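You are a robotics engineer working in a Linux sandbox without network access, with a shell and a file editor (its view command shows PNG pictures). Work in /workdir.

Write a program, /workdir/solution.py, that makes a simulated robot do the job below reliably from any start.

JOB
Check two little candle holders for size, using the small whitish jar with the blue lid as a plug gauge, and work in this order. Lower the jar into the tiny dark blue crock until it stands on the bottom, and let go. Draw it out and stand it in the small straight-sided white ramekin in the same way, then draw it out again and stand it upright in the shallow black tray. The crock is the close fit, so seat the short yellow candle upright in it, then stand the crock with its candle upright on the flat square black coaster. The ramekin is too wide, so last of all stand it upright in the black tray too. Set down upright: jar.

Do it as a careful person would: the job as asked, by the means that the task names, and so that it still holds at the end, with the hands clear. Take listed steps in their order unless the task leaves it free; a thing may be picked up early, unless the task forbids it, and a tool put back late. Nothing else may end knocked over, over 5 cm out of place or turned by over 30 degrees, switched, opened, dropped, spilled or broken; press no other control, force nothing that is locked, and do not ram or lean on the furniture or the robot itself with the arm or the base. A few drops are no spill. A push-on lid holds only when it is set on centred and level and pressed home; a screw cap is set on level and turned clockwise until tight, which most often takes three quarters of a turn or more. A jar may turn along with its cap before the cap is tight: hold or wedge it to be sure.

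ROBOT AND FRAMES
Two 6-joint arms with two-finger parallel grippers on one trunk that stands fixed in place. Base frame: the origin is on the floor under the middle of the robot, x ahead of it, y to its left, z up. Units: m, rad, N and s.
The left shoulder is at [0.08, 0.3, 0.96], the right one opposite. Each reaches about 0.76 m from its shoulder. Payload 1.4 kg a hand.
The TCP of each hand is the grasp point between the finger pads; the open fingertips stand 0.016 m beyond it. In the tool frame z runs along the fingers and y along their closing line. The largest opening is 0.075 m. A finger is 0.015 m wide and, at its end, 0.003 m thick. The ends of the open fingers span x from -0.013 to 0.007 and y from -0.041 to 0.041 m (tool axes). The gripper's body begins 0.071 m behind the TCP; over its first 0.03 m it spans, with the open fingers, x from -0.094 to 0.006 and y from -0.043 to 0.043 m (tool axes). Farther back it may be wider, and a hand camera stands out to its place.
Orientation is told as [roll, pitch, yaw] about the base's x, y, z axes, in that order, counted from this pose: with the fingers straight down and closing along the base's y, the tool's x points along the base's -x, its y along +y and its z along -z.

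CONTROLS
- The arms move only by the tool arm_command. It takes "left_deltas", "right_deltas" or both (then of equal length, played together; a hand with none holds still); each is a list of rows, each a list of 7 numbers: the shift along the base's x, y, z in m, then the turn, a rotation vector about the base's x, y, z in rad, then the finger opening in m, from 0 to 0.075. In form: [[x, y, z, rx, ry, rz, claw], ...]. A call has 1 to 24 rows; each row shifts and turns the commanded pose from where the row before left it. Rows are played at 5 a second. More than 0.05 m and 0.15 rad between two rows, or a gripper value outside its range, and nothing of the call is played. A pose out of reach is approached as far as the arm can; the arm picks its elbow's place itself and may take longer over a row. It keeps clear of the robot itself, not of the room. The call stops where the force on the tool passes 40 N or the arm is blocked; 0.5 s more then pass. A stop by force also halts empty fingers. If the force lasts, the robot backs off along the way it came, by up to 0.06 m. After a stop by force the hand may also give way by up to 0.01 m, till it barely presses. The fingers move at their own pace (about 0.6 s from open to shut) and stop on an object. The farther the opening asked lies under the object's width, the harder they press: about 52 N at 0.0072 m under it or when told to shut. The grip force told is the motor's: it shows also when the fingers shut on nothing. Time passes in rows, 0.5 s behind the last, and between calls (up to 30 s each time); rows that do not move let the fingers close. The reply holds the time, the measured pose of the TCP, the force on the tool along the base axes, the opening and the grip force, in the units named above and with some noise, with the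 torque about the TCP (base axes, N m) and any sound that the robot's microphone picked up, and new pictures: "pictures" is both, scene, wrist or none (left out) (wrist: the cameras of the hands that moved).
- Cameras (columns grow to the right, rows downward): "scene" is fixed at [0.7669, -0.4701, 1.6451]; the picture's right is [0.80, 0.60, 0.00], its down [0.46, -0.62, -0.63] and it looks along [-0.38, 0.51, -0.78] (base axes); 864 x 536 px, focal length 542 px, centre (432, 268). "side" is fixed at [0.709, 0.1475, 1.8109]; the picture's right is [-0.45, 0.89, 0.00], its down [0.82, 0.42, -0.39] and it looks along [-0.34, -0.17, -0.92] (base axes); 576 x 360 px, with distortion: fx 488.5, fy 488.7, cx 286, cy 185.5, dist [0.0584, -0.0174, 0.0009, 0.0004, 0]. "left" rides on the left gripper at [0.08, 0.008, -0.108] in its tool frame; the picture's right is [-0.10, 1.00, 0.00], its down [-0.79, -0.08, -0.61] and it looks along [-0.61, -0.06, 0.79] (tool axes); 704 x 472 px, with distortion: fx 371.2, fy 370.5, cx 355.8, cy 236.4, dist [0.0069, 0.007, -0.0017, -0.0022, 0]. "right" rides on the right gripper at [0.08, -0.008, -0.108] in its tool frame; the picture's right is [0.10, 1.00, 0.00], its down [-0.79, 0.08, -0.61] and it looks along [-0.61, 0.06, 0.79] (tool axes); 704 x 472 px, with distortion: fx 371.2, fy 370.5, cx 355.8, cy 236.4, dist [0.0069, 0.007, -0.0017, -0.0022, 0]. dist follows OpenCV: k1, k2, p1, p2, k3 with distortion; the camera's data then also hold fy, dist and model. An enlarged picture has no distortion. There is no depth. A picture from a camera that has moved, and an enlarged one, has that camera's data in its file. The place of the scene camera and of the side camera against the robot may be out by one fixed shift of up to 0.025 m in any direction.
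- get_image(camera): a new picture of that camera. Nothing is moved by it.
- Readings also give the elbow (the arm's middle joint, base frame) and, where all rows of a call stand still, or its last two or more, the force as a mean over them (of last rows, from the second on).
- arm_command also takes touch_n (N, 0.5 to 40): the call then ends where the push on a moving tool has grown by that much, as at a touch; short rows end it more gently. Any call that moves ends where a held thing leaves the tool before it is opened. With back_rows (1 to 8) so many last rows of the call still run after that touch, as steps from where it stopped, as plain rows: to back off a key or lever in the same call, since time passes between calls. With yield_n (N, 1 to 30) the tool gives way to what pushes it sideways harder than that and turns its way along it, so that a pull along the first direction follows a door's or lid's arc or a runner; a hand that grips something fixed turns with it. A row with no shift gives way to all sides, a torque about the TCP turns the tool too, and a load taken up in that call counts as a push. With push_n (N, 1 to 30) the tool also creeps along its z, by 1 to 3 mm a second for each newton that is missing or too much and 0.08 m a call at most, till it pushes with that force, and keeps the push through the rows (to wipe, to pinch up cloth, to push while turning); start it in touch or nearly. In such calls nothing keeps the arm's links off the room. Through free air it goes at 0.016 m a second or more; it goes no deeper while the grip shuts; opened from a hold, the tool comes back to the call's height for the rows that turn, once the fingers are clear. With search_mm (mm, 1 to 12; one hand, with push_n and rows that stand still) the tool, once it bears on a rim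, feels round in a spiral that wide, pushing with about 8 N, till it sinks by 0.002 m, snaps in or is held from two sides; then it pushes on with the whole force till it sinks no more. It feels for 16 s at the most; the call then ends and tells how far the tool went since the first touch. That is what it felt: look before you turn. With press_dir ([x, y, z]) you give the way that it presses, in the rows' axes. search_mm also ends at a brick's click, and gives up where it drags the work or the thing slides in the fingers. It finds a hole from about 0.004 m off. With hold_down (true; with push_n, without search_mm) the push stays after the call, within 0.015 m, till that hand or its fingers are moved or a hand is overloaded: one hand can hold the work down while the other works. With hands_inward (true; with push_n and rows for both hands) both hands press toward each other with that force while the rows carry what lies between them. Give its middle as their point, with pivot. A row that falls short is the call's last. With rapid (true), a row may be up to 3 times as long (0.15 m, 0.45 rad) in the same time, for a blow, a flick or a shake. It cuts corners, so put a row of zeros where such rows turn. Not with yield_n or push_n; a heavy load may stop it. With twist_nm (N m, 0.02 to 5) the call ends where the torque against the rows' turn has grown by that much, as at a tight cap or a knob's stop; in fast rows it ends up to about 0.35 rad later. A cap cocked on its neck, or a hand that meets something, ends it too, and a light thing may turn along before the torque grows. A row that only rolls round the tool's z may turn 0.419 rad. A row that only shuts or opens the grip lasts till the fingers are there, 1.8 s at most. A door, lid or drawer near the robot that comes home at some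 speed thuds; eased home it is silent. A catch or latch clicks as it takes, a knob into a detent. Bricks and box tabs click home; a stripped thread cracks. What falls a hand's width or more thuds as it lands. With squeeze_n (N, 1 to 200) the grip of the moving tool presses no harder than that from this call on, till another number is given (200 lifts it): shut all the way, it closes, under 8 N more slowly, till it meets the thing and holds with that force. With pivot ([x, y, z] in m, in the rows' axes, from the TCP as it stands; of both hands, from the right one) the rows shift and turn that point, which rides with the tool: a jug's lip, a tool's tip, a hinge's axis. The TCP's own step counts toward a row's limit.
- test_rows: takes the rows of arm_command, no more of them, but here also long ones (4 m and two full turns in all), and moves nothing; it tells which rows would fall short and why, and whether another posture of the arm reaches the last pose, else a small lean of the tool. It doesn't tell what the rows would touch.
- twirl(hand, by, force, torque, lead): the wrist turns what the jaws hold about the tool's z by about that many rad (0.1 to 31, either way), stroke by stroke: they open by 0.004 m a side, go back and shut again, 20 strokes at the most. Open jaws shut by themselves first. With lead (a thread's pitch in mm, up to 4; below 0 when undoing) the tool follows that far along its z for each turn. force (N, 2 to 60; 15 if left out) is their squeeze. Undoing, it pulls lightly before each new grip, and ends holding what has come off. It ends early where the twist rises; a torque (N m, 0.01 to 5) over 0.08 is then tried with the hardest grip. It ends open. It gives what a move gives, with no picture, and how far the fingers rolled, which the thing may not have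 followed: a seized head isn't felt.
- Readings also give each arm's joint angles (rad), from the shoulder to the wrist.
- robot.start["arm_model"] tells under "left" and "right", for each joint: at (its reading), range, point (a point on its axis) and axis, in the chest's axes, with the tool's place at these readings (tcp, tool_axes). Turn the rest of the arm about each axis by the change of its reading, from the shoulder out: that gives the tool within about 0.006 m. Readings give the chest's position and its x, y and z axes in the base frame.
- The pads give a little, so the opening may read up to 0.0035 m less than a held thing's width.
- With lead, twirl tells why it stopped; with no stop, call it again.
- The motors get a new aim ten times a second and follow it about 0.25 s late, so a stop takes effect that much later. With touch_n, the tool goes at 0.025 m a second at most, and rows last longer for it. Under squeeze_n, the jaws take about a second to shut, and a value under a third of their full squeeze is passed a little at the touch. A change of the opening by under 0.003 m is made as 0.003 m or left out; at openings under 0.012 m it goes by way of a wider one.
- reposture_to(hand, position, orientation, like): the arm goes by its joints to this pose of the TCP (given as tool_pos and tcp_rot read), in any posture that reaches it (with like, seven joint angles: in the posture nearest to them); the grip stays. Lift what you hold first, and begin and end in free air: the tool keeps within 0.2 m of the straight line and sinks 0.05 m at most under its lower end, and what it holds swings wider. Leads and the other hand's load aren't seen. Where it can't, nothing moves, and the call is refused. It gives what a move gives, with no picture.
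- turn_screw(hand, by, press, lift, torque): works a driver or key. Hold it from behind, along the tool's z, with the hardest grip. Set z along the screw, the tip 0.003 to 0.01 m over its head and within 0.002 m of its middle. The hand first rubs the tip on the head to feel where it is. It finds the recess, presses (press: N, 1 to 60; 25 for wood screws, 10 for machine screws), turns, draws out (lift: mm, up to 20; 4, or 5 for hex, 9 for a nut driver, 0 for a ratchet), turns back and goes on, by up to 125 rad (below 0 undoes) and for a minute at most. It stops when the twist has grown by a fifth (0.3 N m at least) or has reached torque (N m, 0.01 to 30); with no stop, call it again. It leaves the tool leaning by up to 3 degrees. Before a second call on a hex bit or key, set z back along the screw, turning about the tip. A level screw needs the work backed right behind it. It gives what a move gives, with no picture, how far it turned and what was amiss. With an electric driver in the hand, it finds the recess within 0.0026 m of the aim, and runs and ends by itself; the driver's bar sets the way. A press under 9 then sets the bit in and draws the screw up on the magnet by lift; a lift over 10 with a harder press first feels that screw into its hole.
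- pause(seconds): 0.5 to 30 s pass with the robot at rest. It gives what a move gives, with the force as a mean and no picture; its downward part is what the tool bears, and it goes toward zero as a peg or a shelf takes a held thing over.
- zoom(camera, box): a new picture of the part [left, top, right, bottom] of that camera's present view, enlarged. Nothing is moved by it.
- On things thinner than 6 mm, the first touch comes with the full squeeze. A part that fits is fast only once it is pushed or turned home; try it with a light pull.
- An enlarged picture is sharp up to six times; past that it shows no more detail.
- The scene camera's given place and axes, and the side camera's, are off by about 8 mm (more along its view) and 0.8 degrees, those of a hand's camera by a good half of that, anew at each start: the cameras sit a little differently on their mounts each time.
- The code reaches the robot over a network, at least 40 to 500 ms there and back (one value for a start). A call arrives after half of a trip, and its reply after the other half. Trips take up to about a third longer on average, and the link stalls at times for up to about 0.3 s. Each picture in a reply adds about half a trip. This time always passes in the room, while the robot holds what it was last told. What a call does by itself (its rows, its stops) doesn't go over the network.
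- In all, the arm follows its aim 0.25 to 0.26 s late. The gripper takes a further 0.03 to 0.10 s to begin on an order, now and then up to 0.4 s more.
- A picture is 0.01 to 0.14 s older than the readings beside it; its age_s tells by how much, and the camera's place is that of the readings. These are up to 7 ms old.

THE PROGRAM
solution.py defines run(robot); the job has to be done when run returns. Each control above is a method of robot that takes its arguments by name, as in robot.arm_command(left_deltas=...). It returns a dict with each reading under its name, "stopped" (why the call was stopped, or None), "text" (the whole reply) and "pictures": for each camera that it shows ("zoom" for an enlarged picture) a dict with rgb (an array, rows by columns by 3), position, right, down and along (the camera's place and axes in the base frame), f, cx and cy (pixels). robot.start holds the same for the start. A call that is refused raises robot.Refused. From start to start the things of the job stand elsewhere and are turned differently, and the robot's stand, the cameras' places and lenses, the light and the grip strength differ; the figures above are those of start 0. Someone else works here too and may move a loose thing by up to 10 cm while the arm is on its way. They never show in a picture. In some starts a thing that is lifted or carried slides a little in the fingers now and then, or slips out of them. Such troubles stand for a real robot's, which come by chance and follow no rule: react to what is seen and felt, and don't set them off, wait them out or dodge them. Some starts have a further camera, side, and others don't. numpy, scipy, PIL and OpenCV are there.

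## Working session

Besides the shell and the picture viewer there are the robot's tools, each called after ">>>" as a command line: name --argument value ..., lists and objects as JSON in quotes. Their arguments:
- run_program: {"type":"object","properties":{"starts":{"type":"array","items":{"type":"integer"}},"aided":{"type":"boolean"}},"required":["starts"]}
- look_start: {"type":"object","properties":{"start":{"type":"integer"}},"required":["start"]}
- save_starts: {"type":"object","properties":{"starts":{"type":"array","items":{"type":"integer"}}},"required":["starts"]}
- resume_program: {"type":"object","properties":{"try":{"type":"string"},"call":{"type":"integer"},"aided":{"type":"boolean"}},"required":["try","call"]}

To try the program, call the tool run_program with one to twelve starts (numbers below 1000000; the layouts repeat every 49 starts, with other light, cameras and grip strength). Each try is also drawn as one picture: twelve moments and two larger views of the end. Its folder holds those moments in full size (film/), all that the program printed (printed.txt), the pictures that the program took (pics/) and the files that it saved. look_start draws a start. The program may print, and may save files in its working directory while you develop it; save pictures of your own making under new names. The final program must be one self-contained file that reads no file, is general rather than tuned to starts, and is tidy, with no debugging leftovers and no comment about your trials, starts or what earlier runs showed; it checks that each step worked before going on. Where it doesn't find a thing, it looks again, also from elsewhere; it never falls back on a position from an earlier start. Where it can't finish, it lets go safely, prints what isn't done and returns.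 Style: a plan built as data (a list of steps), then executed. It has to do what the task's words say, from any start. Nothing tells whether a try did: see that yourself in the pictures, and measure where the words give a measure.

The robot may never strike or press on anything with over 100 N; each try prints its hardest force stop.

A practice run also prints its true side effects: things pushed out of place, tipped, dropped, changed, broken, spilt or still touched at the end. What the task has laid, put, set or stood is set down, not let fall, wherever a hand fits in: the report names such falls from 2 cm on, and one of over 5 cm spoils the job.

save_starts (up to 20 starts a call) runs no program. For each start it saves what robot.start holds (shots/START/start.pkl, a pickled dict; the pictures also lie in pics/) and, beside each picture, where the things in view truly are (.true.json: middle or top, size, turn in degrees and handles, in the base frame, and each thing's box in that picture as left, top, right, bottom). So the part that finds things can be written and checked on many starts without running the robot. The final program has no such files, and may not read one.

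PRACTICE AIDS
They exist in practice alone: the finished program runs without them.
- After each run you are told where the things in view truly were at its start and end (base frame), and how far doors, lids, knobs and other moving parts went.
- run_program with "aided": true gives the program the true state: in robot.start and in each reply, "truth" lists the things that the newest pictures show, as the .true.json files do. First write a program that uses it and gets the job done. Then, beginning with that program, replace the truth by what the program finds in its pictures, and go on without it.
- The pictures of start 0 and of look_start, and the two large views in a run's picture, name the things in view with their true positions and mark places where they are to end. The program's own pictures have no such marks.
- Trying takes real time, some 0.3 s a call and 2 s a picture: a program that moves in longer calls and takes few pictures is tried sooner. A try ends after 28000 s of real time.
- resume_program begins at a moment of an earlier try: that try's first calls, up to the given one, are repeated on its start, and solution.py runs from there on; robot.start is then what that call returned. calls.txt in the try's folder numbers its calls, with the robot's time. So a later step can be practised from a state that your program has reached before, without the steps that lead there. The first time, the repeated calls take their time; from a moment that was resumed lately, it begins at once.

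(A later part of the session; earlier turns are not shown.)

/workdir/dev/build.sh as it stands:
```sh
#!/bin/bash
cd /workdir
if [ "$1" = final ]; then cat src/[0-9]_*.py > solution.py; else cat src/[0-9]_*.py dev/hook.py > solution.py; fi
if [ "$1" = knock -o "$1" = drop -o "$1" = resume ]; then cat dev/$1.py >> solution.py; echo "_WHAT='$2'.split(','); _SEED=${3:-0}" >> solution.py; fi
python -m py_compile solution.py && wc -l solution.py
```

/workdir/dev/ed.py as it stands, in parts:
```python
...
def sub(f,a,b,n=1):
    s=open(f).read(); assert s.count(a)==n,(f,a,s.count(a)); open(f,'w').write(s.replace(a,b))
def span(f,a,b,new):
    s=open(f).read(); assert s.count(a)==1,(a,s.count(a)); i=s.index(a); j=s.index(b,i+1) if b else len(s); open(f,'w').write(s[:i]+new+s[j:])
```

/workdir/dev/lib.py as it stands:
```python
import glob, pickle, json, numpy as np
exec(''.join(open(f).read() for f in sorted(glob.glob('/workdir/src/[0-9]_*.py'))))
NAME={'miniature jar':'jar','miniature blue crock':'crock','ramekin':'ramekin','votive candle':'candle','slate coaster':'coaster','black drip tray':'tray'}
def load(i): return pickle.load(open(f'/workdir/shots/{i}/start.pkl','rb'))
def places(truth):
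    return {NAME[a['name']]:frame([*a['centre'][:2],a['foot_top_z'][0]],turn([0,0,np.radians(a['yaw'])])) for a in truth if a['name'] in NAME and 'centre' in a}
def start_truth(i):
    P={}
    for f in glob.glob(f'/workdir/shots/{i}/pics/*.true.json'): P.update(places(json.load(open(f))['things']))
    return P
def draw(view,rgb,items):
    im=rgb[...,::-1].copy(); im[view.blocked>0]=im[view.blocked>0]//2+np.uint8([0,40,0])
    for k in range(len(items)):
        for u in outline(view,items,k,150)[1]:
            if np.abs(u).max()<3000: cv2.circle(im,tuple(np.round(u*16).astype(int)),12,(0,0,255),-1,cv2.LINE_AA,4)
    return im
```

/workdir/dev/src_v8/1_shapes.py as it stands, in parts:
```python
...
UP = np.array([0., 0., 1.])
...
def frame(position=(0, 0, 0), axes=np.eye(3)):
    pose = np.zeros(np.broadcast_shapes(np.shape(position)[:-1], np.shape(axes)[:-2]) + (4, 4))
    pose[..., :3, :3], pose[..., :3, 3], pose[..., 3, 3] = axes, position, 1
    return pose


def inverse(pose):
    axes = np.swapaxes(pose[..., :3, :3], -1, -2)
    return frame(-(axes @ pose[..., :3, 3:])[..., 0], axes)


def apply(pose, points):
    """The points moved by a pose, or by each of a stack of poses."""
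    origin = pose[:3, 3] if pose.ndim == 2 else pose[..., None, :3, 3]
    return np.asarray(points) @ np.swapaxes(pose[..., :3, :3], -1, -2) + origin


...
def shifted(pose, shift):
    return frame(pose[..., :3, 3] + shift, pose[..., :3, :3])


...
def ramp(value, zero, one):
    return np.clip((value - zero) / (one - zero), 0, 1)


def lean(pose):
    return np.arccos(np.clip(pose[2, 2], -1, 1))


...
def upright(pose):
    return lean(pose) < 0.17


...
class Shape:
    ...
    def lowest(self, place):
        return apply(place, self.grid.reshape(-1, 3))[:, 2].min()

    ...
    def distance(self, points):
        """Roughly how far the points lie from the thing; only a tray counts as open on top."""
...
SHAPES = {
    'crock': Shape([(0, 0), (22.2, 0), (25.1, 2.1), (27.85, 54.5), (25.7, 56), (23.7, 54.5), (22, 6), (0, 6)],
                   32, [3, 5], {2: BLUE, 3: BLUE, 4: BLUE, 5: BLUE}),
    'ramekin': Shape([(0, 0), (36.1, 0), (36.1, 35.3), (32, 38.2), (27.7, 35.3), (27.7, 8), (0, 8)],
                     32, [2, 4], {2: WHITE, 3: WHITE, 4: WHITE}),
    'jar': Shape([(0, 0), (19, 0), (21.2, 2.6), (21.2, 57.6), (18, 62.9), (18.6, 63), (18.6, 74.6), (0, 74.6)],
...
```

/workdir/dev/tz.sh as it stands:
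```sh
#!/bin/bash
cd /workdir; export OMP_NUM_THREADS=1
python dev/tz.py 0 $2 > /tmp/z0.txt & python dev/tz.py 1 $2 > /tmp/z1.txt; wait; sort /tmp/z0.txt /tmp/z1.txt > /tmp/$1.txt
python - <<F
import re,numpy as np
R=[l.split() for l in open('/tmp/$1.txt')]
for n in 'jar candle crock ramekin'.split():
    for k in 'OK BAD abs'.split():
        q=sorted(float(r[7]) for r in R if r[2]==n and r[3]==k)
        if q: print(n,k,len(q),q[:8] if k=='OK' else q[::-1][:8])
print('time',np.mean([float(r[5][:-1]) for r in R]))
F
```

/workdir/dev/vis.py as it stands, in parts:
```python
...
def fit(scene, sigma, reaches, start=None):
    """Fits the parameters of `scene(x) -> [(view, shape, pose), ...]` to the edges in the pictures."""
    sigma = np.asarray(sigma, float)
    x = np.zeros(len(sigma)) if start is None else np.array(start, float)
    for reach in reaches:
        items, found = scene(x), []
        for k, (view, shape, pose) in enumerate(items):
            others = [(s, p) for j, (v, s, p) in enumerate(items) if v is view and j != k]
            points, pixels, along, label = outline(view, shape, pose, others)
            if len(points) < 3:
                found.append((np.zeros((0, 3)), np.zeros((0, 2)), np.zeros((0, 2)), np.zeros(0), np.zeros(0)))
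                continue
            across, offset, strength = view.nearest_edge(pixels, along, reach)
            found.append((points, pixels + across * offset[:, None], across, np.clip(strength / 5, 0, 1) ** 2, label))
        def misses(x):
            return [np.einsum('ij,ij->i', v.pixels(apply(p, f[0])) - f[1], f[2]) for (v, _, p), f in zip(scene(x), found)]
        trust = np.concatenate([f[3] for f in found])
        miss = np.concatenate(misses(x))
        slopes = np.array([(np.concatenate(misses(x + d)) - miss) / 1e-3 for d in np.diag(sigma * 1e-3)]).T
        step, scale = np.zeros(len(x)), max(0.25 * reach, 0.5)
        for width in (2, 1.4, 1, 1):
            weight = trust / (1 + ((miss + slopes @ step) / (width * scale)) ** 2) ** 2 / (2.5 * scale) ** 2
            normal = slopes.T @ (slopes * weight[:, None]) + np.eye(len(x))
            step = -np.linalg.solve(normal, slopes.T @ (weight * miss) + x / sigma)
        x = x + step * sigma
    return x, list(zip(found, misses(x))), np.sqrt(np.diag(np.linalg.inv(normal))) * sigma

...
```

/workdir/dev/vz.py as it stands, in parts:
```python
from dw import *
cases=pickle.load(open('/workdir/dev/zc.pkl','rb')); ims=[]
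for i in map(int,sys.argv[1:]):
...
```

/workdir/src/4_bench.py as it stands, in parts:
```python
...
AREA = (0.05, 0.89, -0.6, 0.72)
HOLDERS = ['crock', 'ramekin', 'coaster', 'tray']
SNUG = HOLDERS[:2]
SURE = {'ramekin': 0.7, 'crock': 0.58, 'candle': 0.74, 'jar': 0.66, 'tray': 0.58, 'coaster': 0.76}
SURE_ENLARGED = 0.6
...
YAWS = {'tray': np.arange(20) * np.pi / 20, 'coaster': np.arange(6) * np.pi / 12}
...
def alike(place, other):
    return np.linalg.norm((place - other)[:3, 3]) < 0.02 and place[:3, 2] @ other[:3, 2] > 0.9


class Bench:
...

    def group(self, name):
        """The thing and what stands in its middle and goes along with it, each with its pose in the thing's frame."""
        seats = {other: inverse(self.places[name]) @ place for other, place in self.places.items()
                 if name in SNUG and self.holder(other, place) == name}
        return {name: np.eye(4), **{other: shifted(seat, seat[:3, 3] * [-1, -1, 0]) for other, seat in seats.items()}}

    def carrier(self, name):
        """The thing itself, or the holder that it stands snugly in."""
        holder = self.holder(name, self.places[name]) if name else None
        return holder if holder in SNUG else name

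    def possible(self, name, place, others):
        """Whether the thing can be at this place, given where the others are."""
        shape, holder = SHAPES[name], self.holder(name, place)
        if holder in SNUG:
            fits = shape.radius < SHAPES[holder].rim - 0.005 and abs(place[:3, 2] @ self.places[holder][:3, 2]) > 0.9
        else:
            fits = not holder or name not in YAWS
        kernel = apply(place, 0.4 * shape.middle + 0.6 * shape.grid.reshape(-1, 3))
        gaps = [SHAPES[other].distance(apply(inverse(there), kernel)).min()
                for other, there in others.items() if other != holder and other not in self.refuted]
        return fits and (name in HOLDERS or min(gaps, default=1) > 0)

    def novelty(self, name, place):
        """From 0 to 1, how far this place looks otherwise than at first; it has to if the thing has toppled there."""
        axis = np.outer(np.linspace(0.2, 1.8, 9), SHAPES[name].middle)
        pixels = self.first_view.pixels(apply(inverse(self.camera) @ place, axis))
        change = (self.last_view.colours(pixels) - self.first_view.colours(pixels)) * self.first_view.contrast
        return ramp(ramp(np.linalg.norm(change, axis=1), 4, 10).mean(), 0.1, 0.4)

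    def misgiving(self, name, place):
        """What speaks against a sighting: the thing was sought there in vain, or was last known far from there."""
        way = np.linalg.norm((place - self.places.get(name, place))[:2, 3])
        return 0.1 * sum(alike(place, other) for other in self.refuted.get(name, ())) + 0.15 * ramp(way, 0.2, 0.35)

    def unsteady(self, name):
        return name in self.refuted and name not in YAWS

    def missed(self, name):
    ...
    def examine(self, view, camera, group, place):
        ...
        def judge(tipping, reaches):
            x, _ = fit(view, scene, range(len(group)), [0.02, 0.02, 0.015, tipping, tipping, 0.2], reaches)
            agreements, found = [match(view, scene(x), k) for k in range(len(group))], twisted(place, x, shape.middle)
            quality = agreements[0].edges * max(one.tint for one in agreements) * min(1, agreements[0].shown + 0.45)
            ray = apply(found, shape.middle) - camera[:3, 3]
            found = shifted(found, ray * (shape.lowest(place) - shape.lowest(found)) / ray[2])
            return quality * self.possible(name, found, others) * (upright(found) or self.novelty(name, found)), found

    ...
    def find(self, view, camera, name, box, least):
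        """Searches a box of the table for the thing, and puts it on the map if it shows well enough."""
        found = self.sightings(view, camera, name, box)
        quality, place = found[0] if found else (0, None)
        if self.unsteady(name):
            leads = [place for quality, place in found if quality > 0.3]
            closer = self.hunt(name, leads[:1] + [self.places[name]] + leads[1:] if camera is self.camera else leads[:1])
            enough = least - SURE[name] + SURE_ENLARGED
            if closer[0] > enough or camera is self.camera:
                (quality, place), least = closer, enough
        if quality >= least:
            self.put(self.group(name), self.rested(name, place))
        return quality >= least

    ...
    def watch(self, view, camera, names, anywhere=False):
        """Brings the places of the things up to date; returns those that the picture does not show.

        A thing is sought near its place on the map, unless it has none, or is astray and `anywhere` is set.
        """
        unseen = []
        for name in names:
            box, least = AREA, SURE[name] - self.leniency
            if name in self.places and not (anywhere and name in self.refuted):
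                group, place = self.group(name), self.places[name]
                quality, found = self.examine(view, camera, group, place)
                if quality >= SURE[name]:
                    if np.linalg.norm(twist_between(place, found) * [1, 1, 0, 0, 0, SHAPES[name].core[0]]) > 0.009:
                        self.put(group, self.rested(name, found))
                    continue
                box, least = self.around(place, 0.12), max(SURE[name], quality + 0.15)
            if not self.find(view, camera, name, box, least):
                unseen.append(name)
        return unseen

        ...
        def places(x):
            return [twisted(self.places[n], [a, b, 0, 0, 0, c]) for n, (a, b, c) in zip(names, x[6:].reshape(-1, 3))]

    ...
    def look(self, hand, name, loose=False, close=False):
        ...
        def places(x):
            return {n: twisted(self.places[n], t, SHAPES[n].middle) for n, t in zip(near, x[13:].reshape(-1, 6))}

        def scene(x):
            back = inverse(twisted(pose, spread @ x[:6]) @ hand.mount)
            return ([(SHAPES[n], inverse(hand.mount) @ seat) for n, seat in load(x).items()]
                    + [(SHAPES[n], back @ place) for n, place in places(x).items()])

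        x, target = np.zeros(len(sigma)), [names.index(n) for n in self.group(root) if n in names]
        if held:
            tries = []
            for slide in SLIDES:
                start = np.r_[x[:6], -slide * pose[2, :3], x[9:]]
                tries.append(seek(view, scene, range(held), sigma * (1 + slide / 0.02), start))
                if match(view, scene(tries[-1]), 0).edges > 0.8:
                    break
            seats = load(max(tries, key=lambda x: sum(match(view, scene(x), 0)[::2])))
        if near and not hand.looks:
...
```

```bash
cd /workdir && export OMP_NUM_THREADS=1 && cat > /tmp/p.py <<'E'
import sys; sys.path.insert(0,'/workdir/dev')
from ed import *
span(B,"    def group(self, name):","    def carrier(","""    def group(self, name):
        \"\"\"The thing and what goes along in it, each with the pose in the thing's frame at which it comes to rest.\"\"\"
        group = {name: np.eye(4)}
        for other, place in self.places.items():
            if name in SNUG and self.holder(other, place) == name:
                seat = frame(axes=(inverse(self.places[name]) @ place)[:3, :3])
                group[other] = shifted(seat, UP * (SHAPES[name].floor - SHAPES[other].lowest(seat)))
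        return group

""")
span(B,"    def possible(self","    def novelty(","""    def tucked_away(self, name):
        \"\"\"Whether the thing is in a toppled holder, where it may have slid and may not show.\"\"\"
        return name in self.places and self.carrier(name) != name and not upright(self.places[self.carrier(name)])

    def gaps(self, name, points):
        \"\"\"How near the points come to each thing that does not go along with the named one.\"\"\"
        return {other: SHAPES[other].distance(apply(inverse(there), points)).min()
                for other, there in self.places.items() if other not in self.group(name)}

    def possible(self, name, place):
        \"\"\"Whether the thing can be at this place, given where the others are.\"\"\"
        shape, holder = SHAPES[name], self.holder(name, place)
        if holder in SNUG:
            fits = shape.radius < SHAPES[holder].rim - 0.005 and abs(place[:3, 2] @ self.places[holder][:3, 2]) > 0.9
        else:
            fits = not holder or name not in YAWS
        gaps = self.gaps(name, apply(place, 0.4 * shape.middle + 0.6 * shape.grid.reshape(-1, 3)))
        return fits and (name in HOLDERS or all(gap > 0 for other, gap in gaps.items() if other != holder))

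""")
sub(B,"self.possible(name, found, others)","self.possible(name, found)")
span(B,"    def misgiving(","    def unsteady(","""    def misgiving(self, name, place):
        \"\"\"What speaks against a sighting: it was refuted before, is far from the last one, or leans on nothing.\"\"\"
        way = np.linalg.norm((place - self.places.get(name, place))[:2, 3])
        room = min(self.gaps(name, apply(place, SHAPES[name].grid.reshape(-1, 3))).values(), default=1)
        return (0.1 * sum(alike(place, other) for other in self.refuted.get(name, ())) + 0.15 * ramp(way, 0.2, 0.35)
                + 0.3 * ramp(abs(np.sin(2 * lean(place))), 0.3, 0.5) * ramp(room, 0.006, 0.012))

""")
sub(B,"enough = least - SURE[name] + SURE_ENLARGED","enough = SURE_ENLARGED + (least - SURE[name]) / 2")
sub(B,"""            box, least = AREA, SURE[name] - self.leniency
            if name in self.places and not""","""            if self.tucked_away(name):
                if anywhere:
                    self.find(view, camera, name, AREA, 1)
                continue
            box, least = AREA, SURE[name] - self.leniency
            if name in self.places and not""")
sub(B,"""        x, target = np.zeros(len(sigma)), [names.index(n) for n in self.group(root) if n in names]
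""","""        x = np.zeros(len(sigma))
        target = [names.index(n) for n in self.group(root) if n in names and not self.tucked_away(n)]
""")
E
python /tmp/p.py; sed -n '/def find(/,/return quality/p' src/4_bench.py; time dev/tz.sh v3;  grep -E 'BAD|OK  true[0-9]+ [0-9]+s \| 0\.[0-6]' /tmp/v3.txt
```

```text
    def find(self, view, camera, name, box, least):
        """Searches a box of the table for the thing, and puts it on the map if it shows well enough."""
        found = self.sightings(view, camera, name, box)
        quality, place = found[0] if found else (0, None)
        if self.unsteady(name):
            leads = [place for quality, place in found if quality > 0.3]
            closer = self.hunt(name, leads[:1] + [self.places[name]] + leads[1:] if camera is self.camera else leads[:1])
            enough = SURE_ENLARGED + (least - SURE[name]) / 2
            if closer[0] > enough or camera is self.camera:
                (quality, place), least = closer, enough
        if quality >= least:
            self.put(self.group(name), self.rested(name, place))
        return quality >= least
jar OK 84 [0.51, 0.52, 0.61, 0.62, 0.69, 0.74, 0.77, 0.8]
jar BAD 10 [0.44, 0.4, 0.38, 0.37, 0.36, 0.36, 0.35, 0.33]
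jar abs 8 [0.89, 0.37, 0.34, 0.28, 0.27, 0.15, 0.07, 0.02]
candle OK 39 [0.34, 0.43, 0.61, 0.63, 0.82, 0.87, 0.88, 0.88]
candle BAD 8 [0.27, 0.23, 0.14, 0.13, 0.09, 0.07, 0.06, 0.05]
candle abs 10 [0.89, 0.16, 0.12, 0.11, 0.09, 0.06, 0.02, 0.0]
crock OK 19 [0.5, 0.51, 0.52, 0.55, 0.84, 0.85, 0.86, 0.87]
crock abs 19 [0.43, 0.38, 0.27, 0.27, 0.26, 0.21, 0.2, 0.18]
ramekin OK 2 [0.99, 0.99]
ramekin abs 2 [0.73, 0.0]
time 3.7412935323383083
012 025_start19/z295 candle BAD true0 4s | 0.09 t0 e152 | 0.08 t1 e53
013 025_start19/z296 candle BAD true0 4s | 0.07 t90 e51 | 0.05 t91 e49
018 025_start26/z015 jar OK  true0 5s | 0.69 t1 e1 | 0.47 t85 e15
035 028_start30/z113 jar BAD true90 5s | 0.35 t174 e16 | 0.34 t90 e1
041 029_start50/z228 candle BAD true0 4s | 0.23 t88 e39 | 0.20 t79 e28
042 029_start50/z232 candle BAD true0 4s | 0.27 t99 e20 | 0.25 t40 e27
043 029_start50/z274 jar BAD true0 5s | 0.38 t118 e20 | 0.36 t178 e68
044 029_start50/z275 jar BAD true0 5s | 0.36 t120 e19 | 0.33 t48 e26
048 029_start51/z096 jar OK  true90 5s | 0.52 t90 e4 | 0.36 t86 e16
051 029_start52/z096 jar BAD true0 5s | 0.40 t97 e56 | 0.26 t3 e2
054 029_start52/z128 jar BAD true0 4s | 0.28 t90 e94 | 0.22 t0 e122
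057 029_start52/z189 jar BAD true0 4s | 0.36 t115 e153 | 0.12 t89 e197
061 029_start54/z036 jar OK  true0 5s | 0.61 t1 e0 | 0.38 t174 e34
063 029_start54/z067 jar BAD true90 5s | 0.28 t0 e156 | 0.23 t0 e154
069 029_start55/z132 jar OK  true37 4s | 0.62 t35 e3 | 0.43 t125 e4
089 029_start59/z137 candle OK  true0 3s | 0.43 t0 e4 | 0.43 t93 e21
093 029_start60/z077 jar OK  true90 3s | 0.51 t90 e3 | 0.31 t177 e37
096 029_start61/z121 jar BAD true90 3s | 0.37 t180 e154 | 0.36 t0 e156
109 031_start62/z626 crock OK  true0 4s | 0.52 t8 e6 | 0.51 t96 e6
110 031_start62/z627 crock OK  true0 4s | 0.55 t5 e4 | 0.51 t92 e4
135 031_start66/z303 candle BAD true0 3s | 0.06 t0 e162 | 0.04 t0 e135
136 031_start66/z304 candle BAD true0 3s | 0.05 t0 e136 | 0.02 t8 e138
146 031_start66/z454 candle BAD true91 3s | 0.14 t90 e12 | 0.12 t0 e12
149 031_start66/z460 candle BAD true91 3s | 0.13 t90 e12 | 0.11 t0 e12
155 031_start66/z592 crock OK  true0 2s | 0.50 t0 e2 | 0.17 t89 e10
156 031_start66/z592 candle OK  true0 2s | 0.63 t0 e2 | 0.00 t0 e313
158 031_start66/z594 crock OK  true0 2s | 0.51 t0 e2 | 0.19 t90 e12
159 031_start66/z594 candle OK  true0 2s | 0.61 t0 e2 | 0.00 t0 e21
180 031_start69/z087 jar BAD true0 3s | 0.33 t94 e6 | 0.27 t90 e5
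185 031_start70/z205 jar BAD true90 3s | 0.44 t115 e12 | 0.32 t75 e11
191 031_start71/z268 candle OK  true0 3s | 0.34 t0 e1 | 0.25 t90 e24
real	6m16.001s
user	12m19.835s
sys	0m0.981s
```

```bash
cd /workdir && dev/build.sh drop crock && cat dev/rs.sh
```

```text
1815 solution.py
#!/bin/bash
# brief recovery story of runs
for d in /workdir/runs/$1*/; do echo "== $(basename $d)"; awk '/^DROP|^SETBACK/{p=1} p' $d/dbg.txt | grep -E '^(DROP|SETBACK|HUNT|MOVE|RECOV|UPRIGHT|Traceback|.*Error)' | cut -c1-${2:-130} | head -${3:-24}; done
```

>>> run_program --starts '[66,62,74,77]' --aided true

```text
start 66: the program ran to its end; ended at 790 s after 385 calls; force stops 0; side effects: none; picture: runs/033_start66/film.png
truly, at the start (base frame, m): miniature jar middle [0.435, 0.091, 0.917], turned 177.0 degrees; blue pot top [0.668, -0.124, 0.886], turned 168.0 degrees; ramekin top [0.594, -0.013, 0.888], turned 13.0 degrees; black drip tray middle [0.537, 0.234, 0.892], turned -23.0 degrees; votive candle middle [0.477, -0.164, 0.905], turned 2.0 degrees; miniature blue crock middle [0.668, -0.124, 0.908], turned 168.0 degrees; slate coaster middle [0.582, -0.314, 0.884], turned 71.0 degrees; ramekin middle [0.594, -0.013, 0.897], turned 13.0 degrees; canning table middle drawer middle [0.606, 0.4, 0.743], slid to 0.0 (shut 0.0, open 0.36); canning table right drawer middle [0.606, -0.193, 0.743], slid to 0.0 (shut 0.0, open 0.36)
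truly, at the end (base frame, m): miniature jar middle [0.604, 0.206, 0.921], turned -174.0 degrees; blue pot top [0.622, -0.221, 0.886], turned -176.0 degrees; ramekin top [0.593, -0.012, 0.888], turned 13.0 degrees; black drip tray middle [0.537, 0.234, 0.892], turned -23.0 degrees; votive candle middle [0.623, -0.219, 0.911], turned 21.0 degrees; miniature blue crock middle [0.622, -0.221, 0.908], turned -176.0 degrees; slate coaster middle [0.582, -0.314, 0.884], turned 71.0 degrees; ramekin middle [0.593, -0.012, 0.897], turned 13.0 degrees
truly, parts that move: canning table middle drawer slides from 0 (shut) to 360 (open) mm: 0 at the start, 0 to 0 on the way, 0 at the end; canning table right drawer slides from 0 (shut) to 360 (open) mm: 0 at the start, 0 to 0 on the way, 0 at the end; citrus press lever turns from 0 (shut) to 85 (open) degrees: 0 at the start, 0 to 0 on the way, 0 at the end; tortilla press lever turns from 0 (shut) to 100 (open) degrees: -0 at the start, -0 to -0 on the way, -0 at the end
Setback: the crock has slipped out of the fingers.
Setback: the crock has slipped out of the fingers.
Setback: the crock is not where it should be.
Setback: the crock is not where it should be.
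Setback: the crock is not where it should be.
Setback: the right hand was held up.
recovered

start 62: the program ran to its end; ended at 431 s after 282 calls; force stops 0; side effects: none; picture: runs/033_start62/film.png
truly, at the start (base frame, m): miniature jar middle [0.532, 0.08, 0.917], turned -146.0 degrees; blue pot top [0.618, 0.061, 0.886], turned 178.0 degrees; ramekin top [0.625, 0.158, 0.888], turned -83.0 degrees; black drip tray middle [0.611, 0.418, 0.892], turned -87.0 degrees; votive candle middle [0.567, -0.023, 0.905], turned -47.0 degrees; miniature blue crock middle [0.618, 0.061, 0.908], turned 178.0 degrees; slate coaster middle [0.704, -0.094, 0.884], turned -23.0 degrees; ramekin middle [0.625, 0.158, 0.897], turned -83.0 degrees; canning table middle drawer middle [0.656, 0.5, 0.743], slid to 0.0 (shut 0.0, open 0.36); canning table right drawer middle [0.656, -0.093, 0.743], slid to 0.0 (shut 0.0, open 0.36); juice glass middle [0.81, -0.2, 0.925], turned -90.0 degrees
truly, at the end (base frame, m): miniature jar middle [0.599, 0.485, 0.921], turned -101.0 degrees; blue pot top [0.498, -0.01, 0.886], turned 61.0 degrees; ramekin top [0.625, 0.158, 0.888], turned -83.0 degrees; black drip tray middle [0.611, 0.418, 0.892], turned -87.0 degrees; votive candle middle [0.497, -0.009, 0.911], turned -165.0 degrees; miniature blue crock middle [0.498, -0.01, 0.908], turned 61.0 degrees; slate coaster middle [0.704, -0.094, 0.884], turned -23.0 degrees; ramekin middle [0.625, 0.158, 0.897], turned -83.0 degrees
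truly, parts that move: canning table middle drawer slides from 0 (shut) to 360 (open) mm: 0 at the start, 0 to 0 on the way, 0 at the end; canning table right drawer slides from 0 (shut) to 360 (open) mm: 0 at the start, 0 to 0 on the way, 0 at the end; citrus press lever turns from 0 (shut) to 85 (open) degrees: 0 at the start, 0 to 0 on the way, 0 at the end
Setback: the crock has slipped out of the fingers.
recovered

start 74: the program ran to its end; ended at 128 s after 64 calls; force stops 0; side effects: none; picture: runs/033_start74/film.png
truly, at the start (base frame, m): miniature jar middle [0.573, -0.017, 0.917], turned -57.0 degrees; blue pot top [0.737, -0.077, 0.886], turned 5.0 degrees; ramekin top [0.669, 0.09, 0.888], turned -110.0 degrees; black drip tray middle [0.626, 0.375, 0.892], turned -100.0 degrees; votive candle middle [0.478, -0.014, 0.905], turned 17.0 degrees; miniature blue crock middle [0.737, -0.077, 0.908], turned 5.0 degrees; slate coaster middle [0.538, -0.164, 0.884], turned 23.0 degrees; ramekin middle [0.669, 0.09, 0.897], turned -110.0 degrees; canning table right drawer middle [0.656, -0.143, 0.743], slid to 0.0 (shut 0.0, open 0.36); canning table middle drawer middle [0.656, 0.45, 0.743], slid to 0.0 (shut 0.0, open 0.36); juice glass middle [0.81, -0.25, 0.925], turned -90.0 degrees; half-frozen pork cube middle [0.787, 0.503, 0.898], turned 150.0 degrees; half-frozen pork cube middle [0.81, 0.464, 0.898], turned -90.0 degrees
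truly, at the end (base frame, m): miniature jar middle [0.573, -0.017, 0.917], turned -57.0 degrees; blue pot top [0.737, -0.077, 0.886], turned 5.0 degrees; ramekin top [0.669, 0.09, 0.888], turned -110.0 degrees; black drip tray middle [0.626, 0.375, 0.892], turned -100.0 degrees; votive candle middle [0.487, 0.094, 0.905], turned 37.0 degrees; miniature blue crock middle [0.737, -0.077, 0.908], turned 5.0 degrees; slate coaster middle [0.538, -0.164, 0.884], turned 23.0 degrees; ramekin middle [0.669, 0.09, 0.897], turned -110.0 degrees
truly, parts that move: canning table right drawer slides from 0 (shut) to 360 (open) mm: 0 at the start, 0 to 0 on the way, 0 at the end; canning table middle drawer slides from 0 (shut) to 360 (open) mm: 0 at the start, 0 to 0 on the way, 0 at the end
Setback: no hand can move the jar.
Setback: no hand can move the jar.
Setback: no hand can move the jar.
Setback: no hand can move the jar.
Setback: no hand can move the jar.
Setback: no hand can move the jar.
Setback: no hand can move the jar.
Setback: no hand can move the jar.
Setback: no hand can move the jar.
Setback: no hand can move the jar.
Setback: no hand can move the jar.
Setback: no hand can move the jar.
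Setback: no hand can move the jar.
Not done: standing the jar in or on the crock.
Not done: standing the jar in or on the ramekin.
Not done: standing the jar in or on the tray.
Not done: standing the candle in or on the crock.
Not done: standing the crock in or on the coaster.
Not done: standing the ramekin in or on the tray.

start 77: the program ran to its end; ended at 410 s after 265 calls; force stops 0; side effects: none; picture: runs/033_start77/film.png
truly, at the start (base frame, m): miniature jar middle [0.491, 0.172, 0.917], turned 21.0 degrees; blue pot top [0.607, -0.004, 0.886], turned -135.0 degrees; ramekin top [0.477, 0.075, 0.888], turned -172.0 degrees; black drip tray middle [0.542, 0.331, 0.892], turned -95.0 degrees; votive candle middle [0.484, -0.18, 0.905], turned 27.0 degrees; miniature blue crock middle [0.607, -0.004, 0.908], turned -135.0 degrees; slate coaster middle [0.633, -0.167, 0.884], turned 17.0 degrees; ramekin middle [0.477, 0.075, 0.897], turned -172.0 degrees; canning table middle drawer middle [0.606, 0.45, 0.743], slid to 0.0 (shut 0.0, open 0.36); canning table right drawer middle [0.606, -0.143, 0.743], slid to 0.0 (shut 0.0, open 0.36)
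truly, at the end (base frame, m): miniature jar middle [0.564, 0.396, 0.921], turned 52.0 degrees; blue pot top [0.487, -0.096, 0.886], turned -53.0 degrees; ramekin top [0.477, 0.075, 0.888], turned -172.0 degrees; black drip tray middle [0.542, 0.331, 0.892], turned -95.0 degrees; votive candle middle [0.488, -0.095, 0.911], turned 104.0 degrees; miniature blue crock middle [0.487, -0.096, 0.908], turned -53.0 degrees; slate coaster middle [0.574, -0.221, 0.884], turned 18.0 degrees; ramekin middle [0.477, 0.075, 0.897], turned -172.0 degrees
truly, parts that move: canning table middle drawer slides from 0 (shut) to 360 (open) mm: 0 at the start, 0 to 0 on the way, 0 at the end; canning table right drawer slides from 0 (shut) to 360 (open) mm: 0 at the start, 0 to 0 on the way, 0 at the end; citrus press lever turns from 0 (shut) to 85 (open) degrees: 0 at the start, 0 to 0 on the way, 0 at the end
Setback: the crock has slipped out of the fingers.
recovered
```

```bash
cd /workdir && grep -v '^  c' runs/033_start74/dbg.txt | cut -c1-220 | head -30; ls runs | grep -E 'start(25|74)$'; grep -h MOVE runs/*_start25/dbg.txt | head -20; cat dev/tp.py
```

```text
W1 c0 unseen [] moved [] maperr ram[40 1] cro[42 1] can[43 2] jar[43 1] tra[34 1] coa[46 3]
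W2 c3 unseen [] moved [] maperr ram[40 1] cro[42 1] can[43 2] jar[43 1] tra[34 1] coa[46 3]
MOVE left candle > None [525 75 880] tilt 35 effort 0.4 
W3 c7 unseen [] moved [] maperr ram[40 -17] cro[44 -21] can[39 -20] jar[40 -21] tra[34 -14] coa[43 -23]
L1 c8 l None: ram 0.92/1.0 cro 0.81/0.4 can 0.93/1.0 jar 0.85/1.0 coa 0.99/1.0 | jump[32.5 -27.8 7.5][-1.7 -3.4 0.1] 1.5s 
MOVE left candle > None [525 75 880] tilt 30 effort 0.3 
W4 c10 unseen [] moved [] maperr ram[39 -19] cro[44 -20] can[39 -20] jar[41 -20] tra[34 -14] coa[41 -22]
L2 c11 l candle: ram 0.88/1.0 cro 0.00/0.0 can 0.93/1.0 jar 0.79/0.6 coa 0.96/0.7 | jump[-0.2 -1.6 -0.5][0.1 0.2 -0.2] 0.3s 
L3 c17 l candle: ram 0.87/0.6 cro 0.00/0.0 can 0.79/1.0 jar 0.79/0.6 coa 0.94/0.7 | jump[-0.2 0.0 -1.0][0.1 0.2 -0.1] 0.3s 
L4 c22 l candle: ram 0.84/0.4 cro 0.00/0.0 can 0.77/1.0 jar 0.81/0.6 coa 1.00/0.7 | jump[1.4 1.0 -1.0][0.0 0.1 0.1] 0.4s 
W5 c31 unseen [] moved [] maperr ram[38 -20] cro[44 -20] jar[40 -21] tra[34 -14] coa[40 -22]
L5 c32 l None: can 0.90/0.8 ram 0.93/0.5 cro 0.69/0.2 jar 0.83/0.6 tra 0.66/0.3 coa 0.99/1.0 | jump[-2.3 -2.7 0.8][-0.3 -0.1 -0.1] slip[-0.5 -0.2 -0.7] lean1.2 0.4s 
L6 c38 l None: can 0.88/0.8 ram 0.90/0.5 cro 0.72/0.3 jar 0.75/0.4 coa 0.99/1.0 | jump[0.8 0.4 -1.2][-0.1 0.1 0.0] slip[-0.0 0.0 0.1] lean0.3 0.4s 
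L7 c42 l None: can 0.88/0.8 ram 0.92/0.5 cro 0.76/0.4 jar 0.78/0.3 coa 0.99/1.0 | jump[0.4 -1.0 -0.4][-0.1 0.0 -0.1] slip[-0.0 0.0 -0.0] lean0.3 0.3s 
L8 c50 l candle: ram 0.90/0.7 cro 0.83/0.9 jar 0.78/0.6 tra 0.69/0.2 coa 0.98/1.0 can 0.95/1.0 | jump[-1.0 -0.4 -0.3][-0.1 -0.0 -0.2] z-0.9 lean0.8 0.5s 
SETBACK c50 no hand can move the jar
W6 c53 unseen [] moved [] maperr ram[38 -18] cro[44 -20] jar[39 -19] tra[34 -19] coa[40 -21] can[39 -20]
SETBACK c53 no hand can move the jar
W7 c54 unseen [] moved [] maperr ram[38 -18] cro[44 -20] jar[39 -19] tra[34 -19] coa[40 -21] can[39 -20]
SETBACK c54 no hand can move the jar
W8 c55 unseen [] moved [] maperr ram[38 -18] cro[44 -20] jar[39 -19] tra[34 -19] coa[40 -21] can[39 -20]
SETBACK c55 no hand can move the jar
W9 c56 unseen [] moved [] maperr ram[38 -18] cro[44 -20] jar[39 -19] tra[34 -19] coa[40 -21] can[39 -20]
SETBACK c56 no hand can move the jar
W10 c57 unseen [] moved [] maperr ram[38 -18] cro[44 -20] jar[39 -19] tra[34 -19] coa[40 -21] can[39 -20]
SETBACK c57 no hand can move the jar
W11 c58 unseen [] moved [] maperr ram[38 -18] cro[44 -20] jar[39 -19] tra[34 -19] coa[40 -21] can[39 -20]
SETBACK c58 no hand can move the jar
W12 c59 unseen [] moved [] maperr ram[38 -18] cro[44 -20] jar[39 -19] tra[34 -19] coa[40 -21] can[39 -20]
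SETBACK c59 no hand can move the jar
025_start25
033_start74
MOVE right crock > None [500 75 0] tilt 65 effort 71.8 
MOVE right crock > None [500 75 0] tilt 65 effort 18.7 
MOVE right jar > crock [0 0 0] tilt 50 effort 0.7 
MOVE left jar > ramekin [0 0 0] tilt 60 effort 2.0 
MOVE left jar > ramekin [0 0 0] tilt 60 effort 2.0 
MOVE left jar > tray [-65 -12 0] tilt 60 effort 2.2 
MOVE left candle > crock [0 0 0] tilt 30 effort 0.0 
MOVE right crock > coaster [0 0 0] tilt 40 effort 0.2 
MOVE left ramekin > tray [45 -12 0] tilt 50 effort 2.9 
from lib import *
import types,time,sys
for i in range(int(sys.argv[1]),40,2):
    rb=types.SimpleNamespace(start=load(i)); H=[Hand(rb,h) for h in ('left','right')]; B=Bench(rb,H); v=View(rb.start['pictures']['scene']); B.places=start_truth(i); B.level_camera(v); pl=Planner(B,H); pl.find_table_spots(v); B.places=start_truth(i); out=[]; t=time.time()
    for step in PLAN:
        for k in range(4):
            m=pl.next_move(step); g=pl.goal(m.holder,m.spot)
            tilt=np.degrees(lean(inverse(m.grip.seat)@frame(axes=DOWN)))
            a=pl.efforts(m.grip.hand,m.name,B.places[m.name],m.grip.seat,B.depth(m.name,B.places[m.name])).min(); b=pl.efforts(m.grip.hand,m.name,g,m.grip.seat,B.depth(m.name,g)).min()
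            out.append('%s%s>%s%.0f:%.0f,%.0f'%(m.grip.hand.side[0].upper(),m.name[:3],(m.holder or '___')[:3],tilt,a,b))
            B.put(B.group(m.name),g)
            if m.holder: break
    print(i,len(pl.table_spots),'%.0fs'%(time.time()-t),' '.join(out),flush=True)
```

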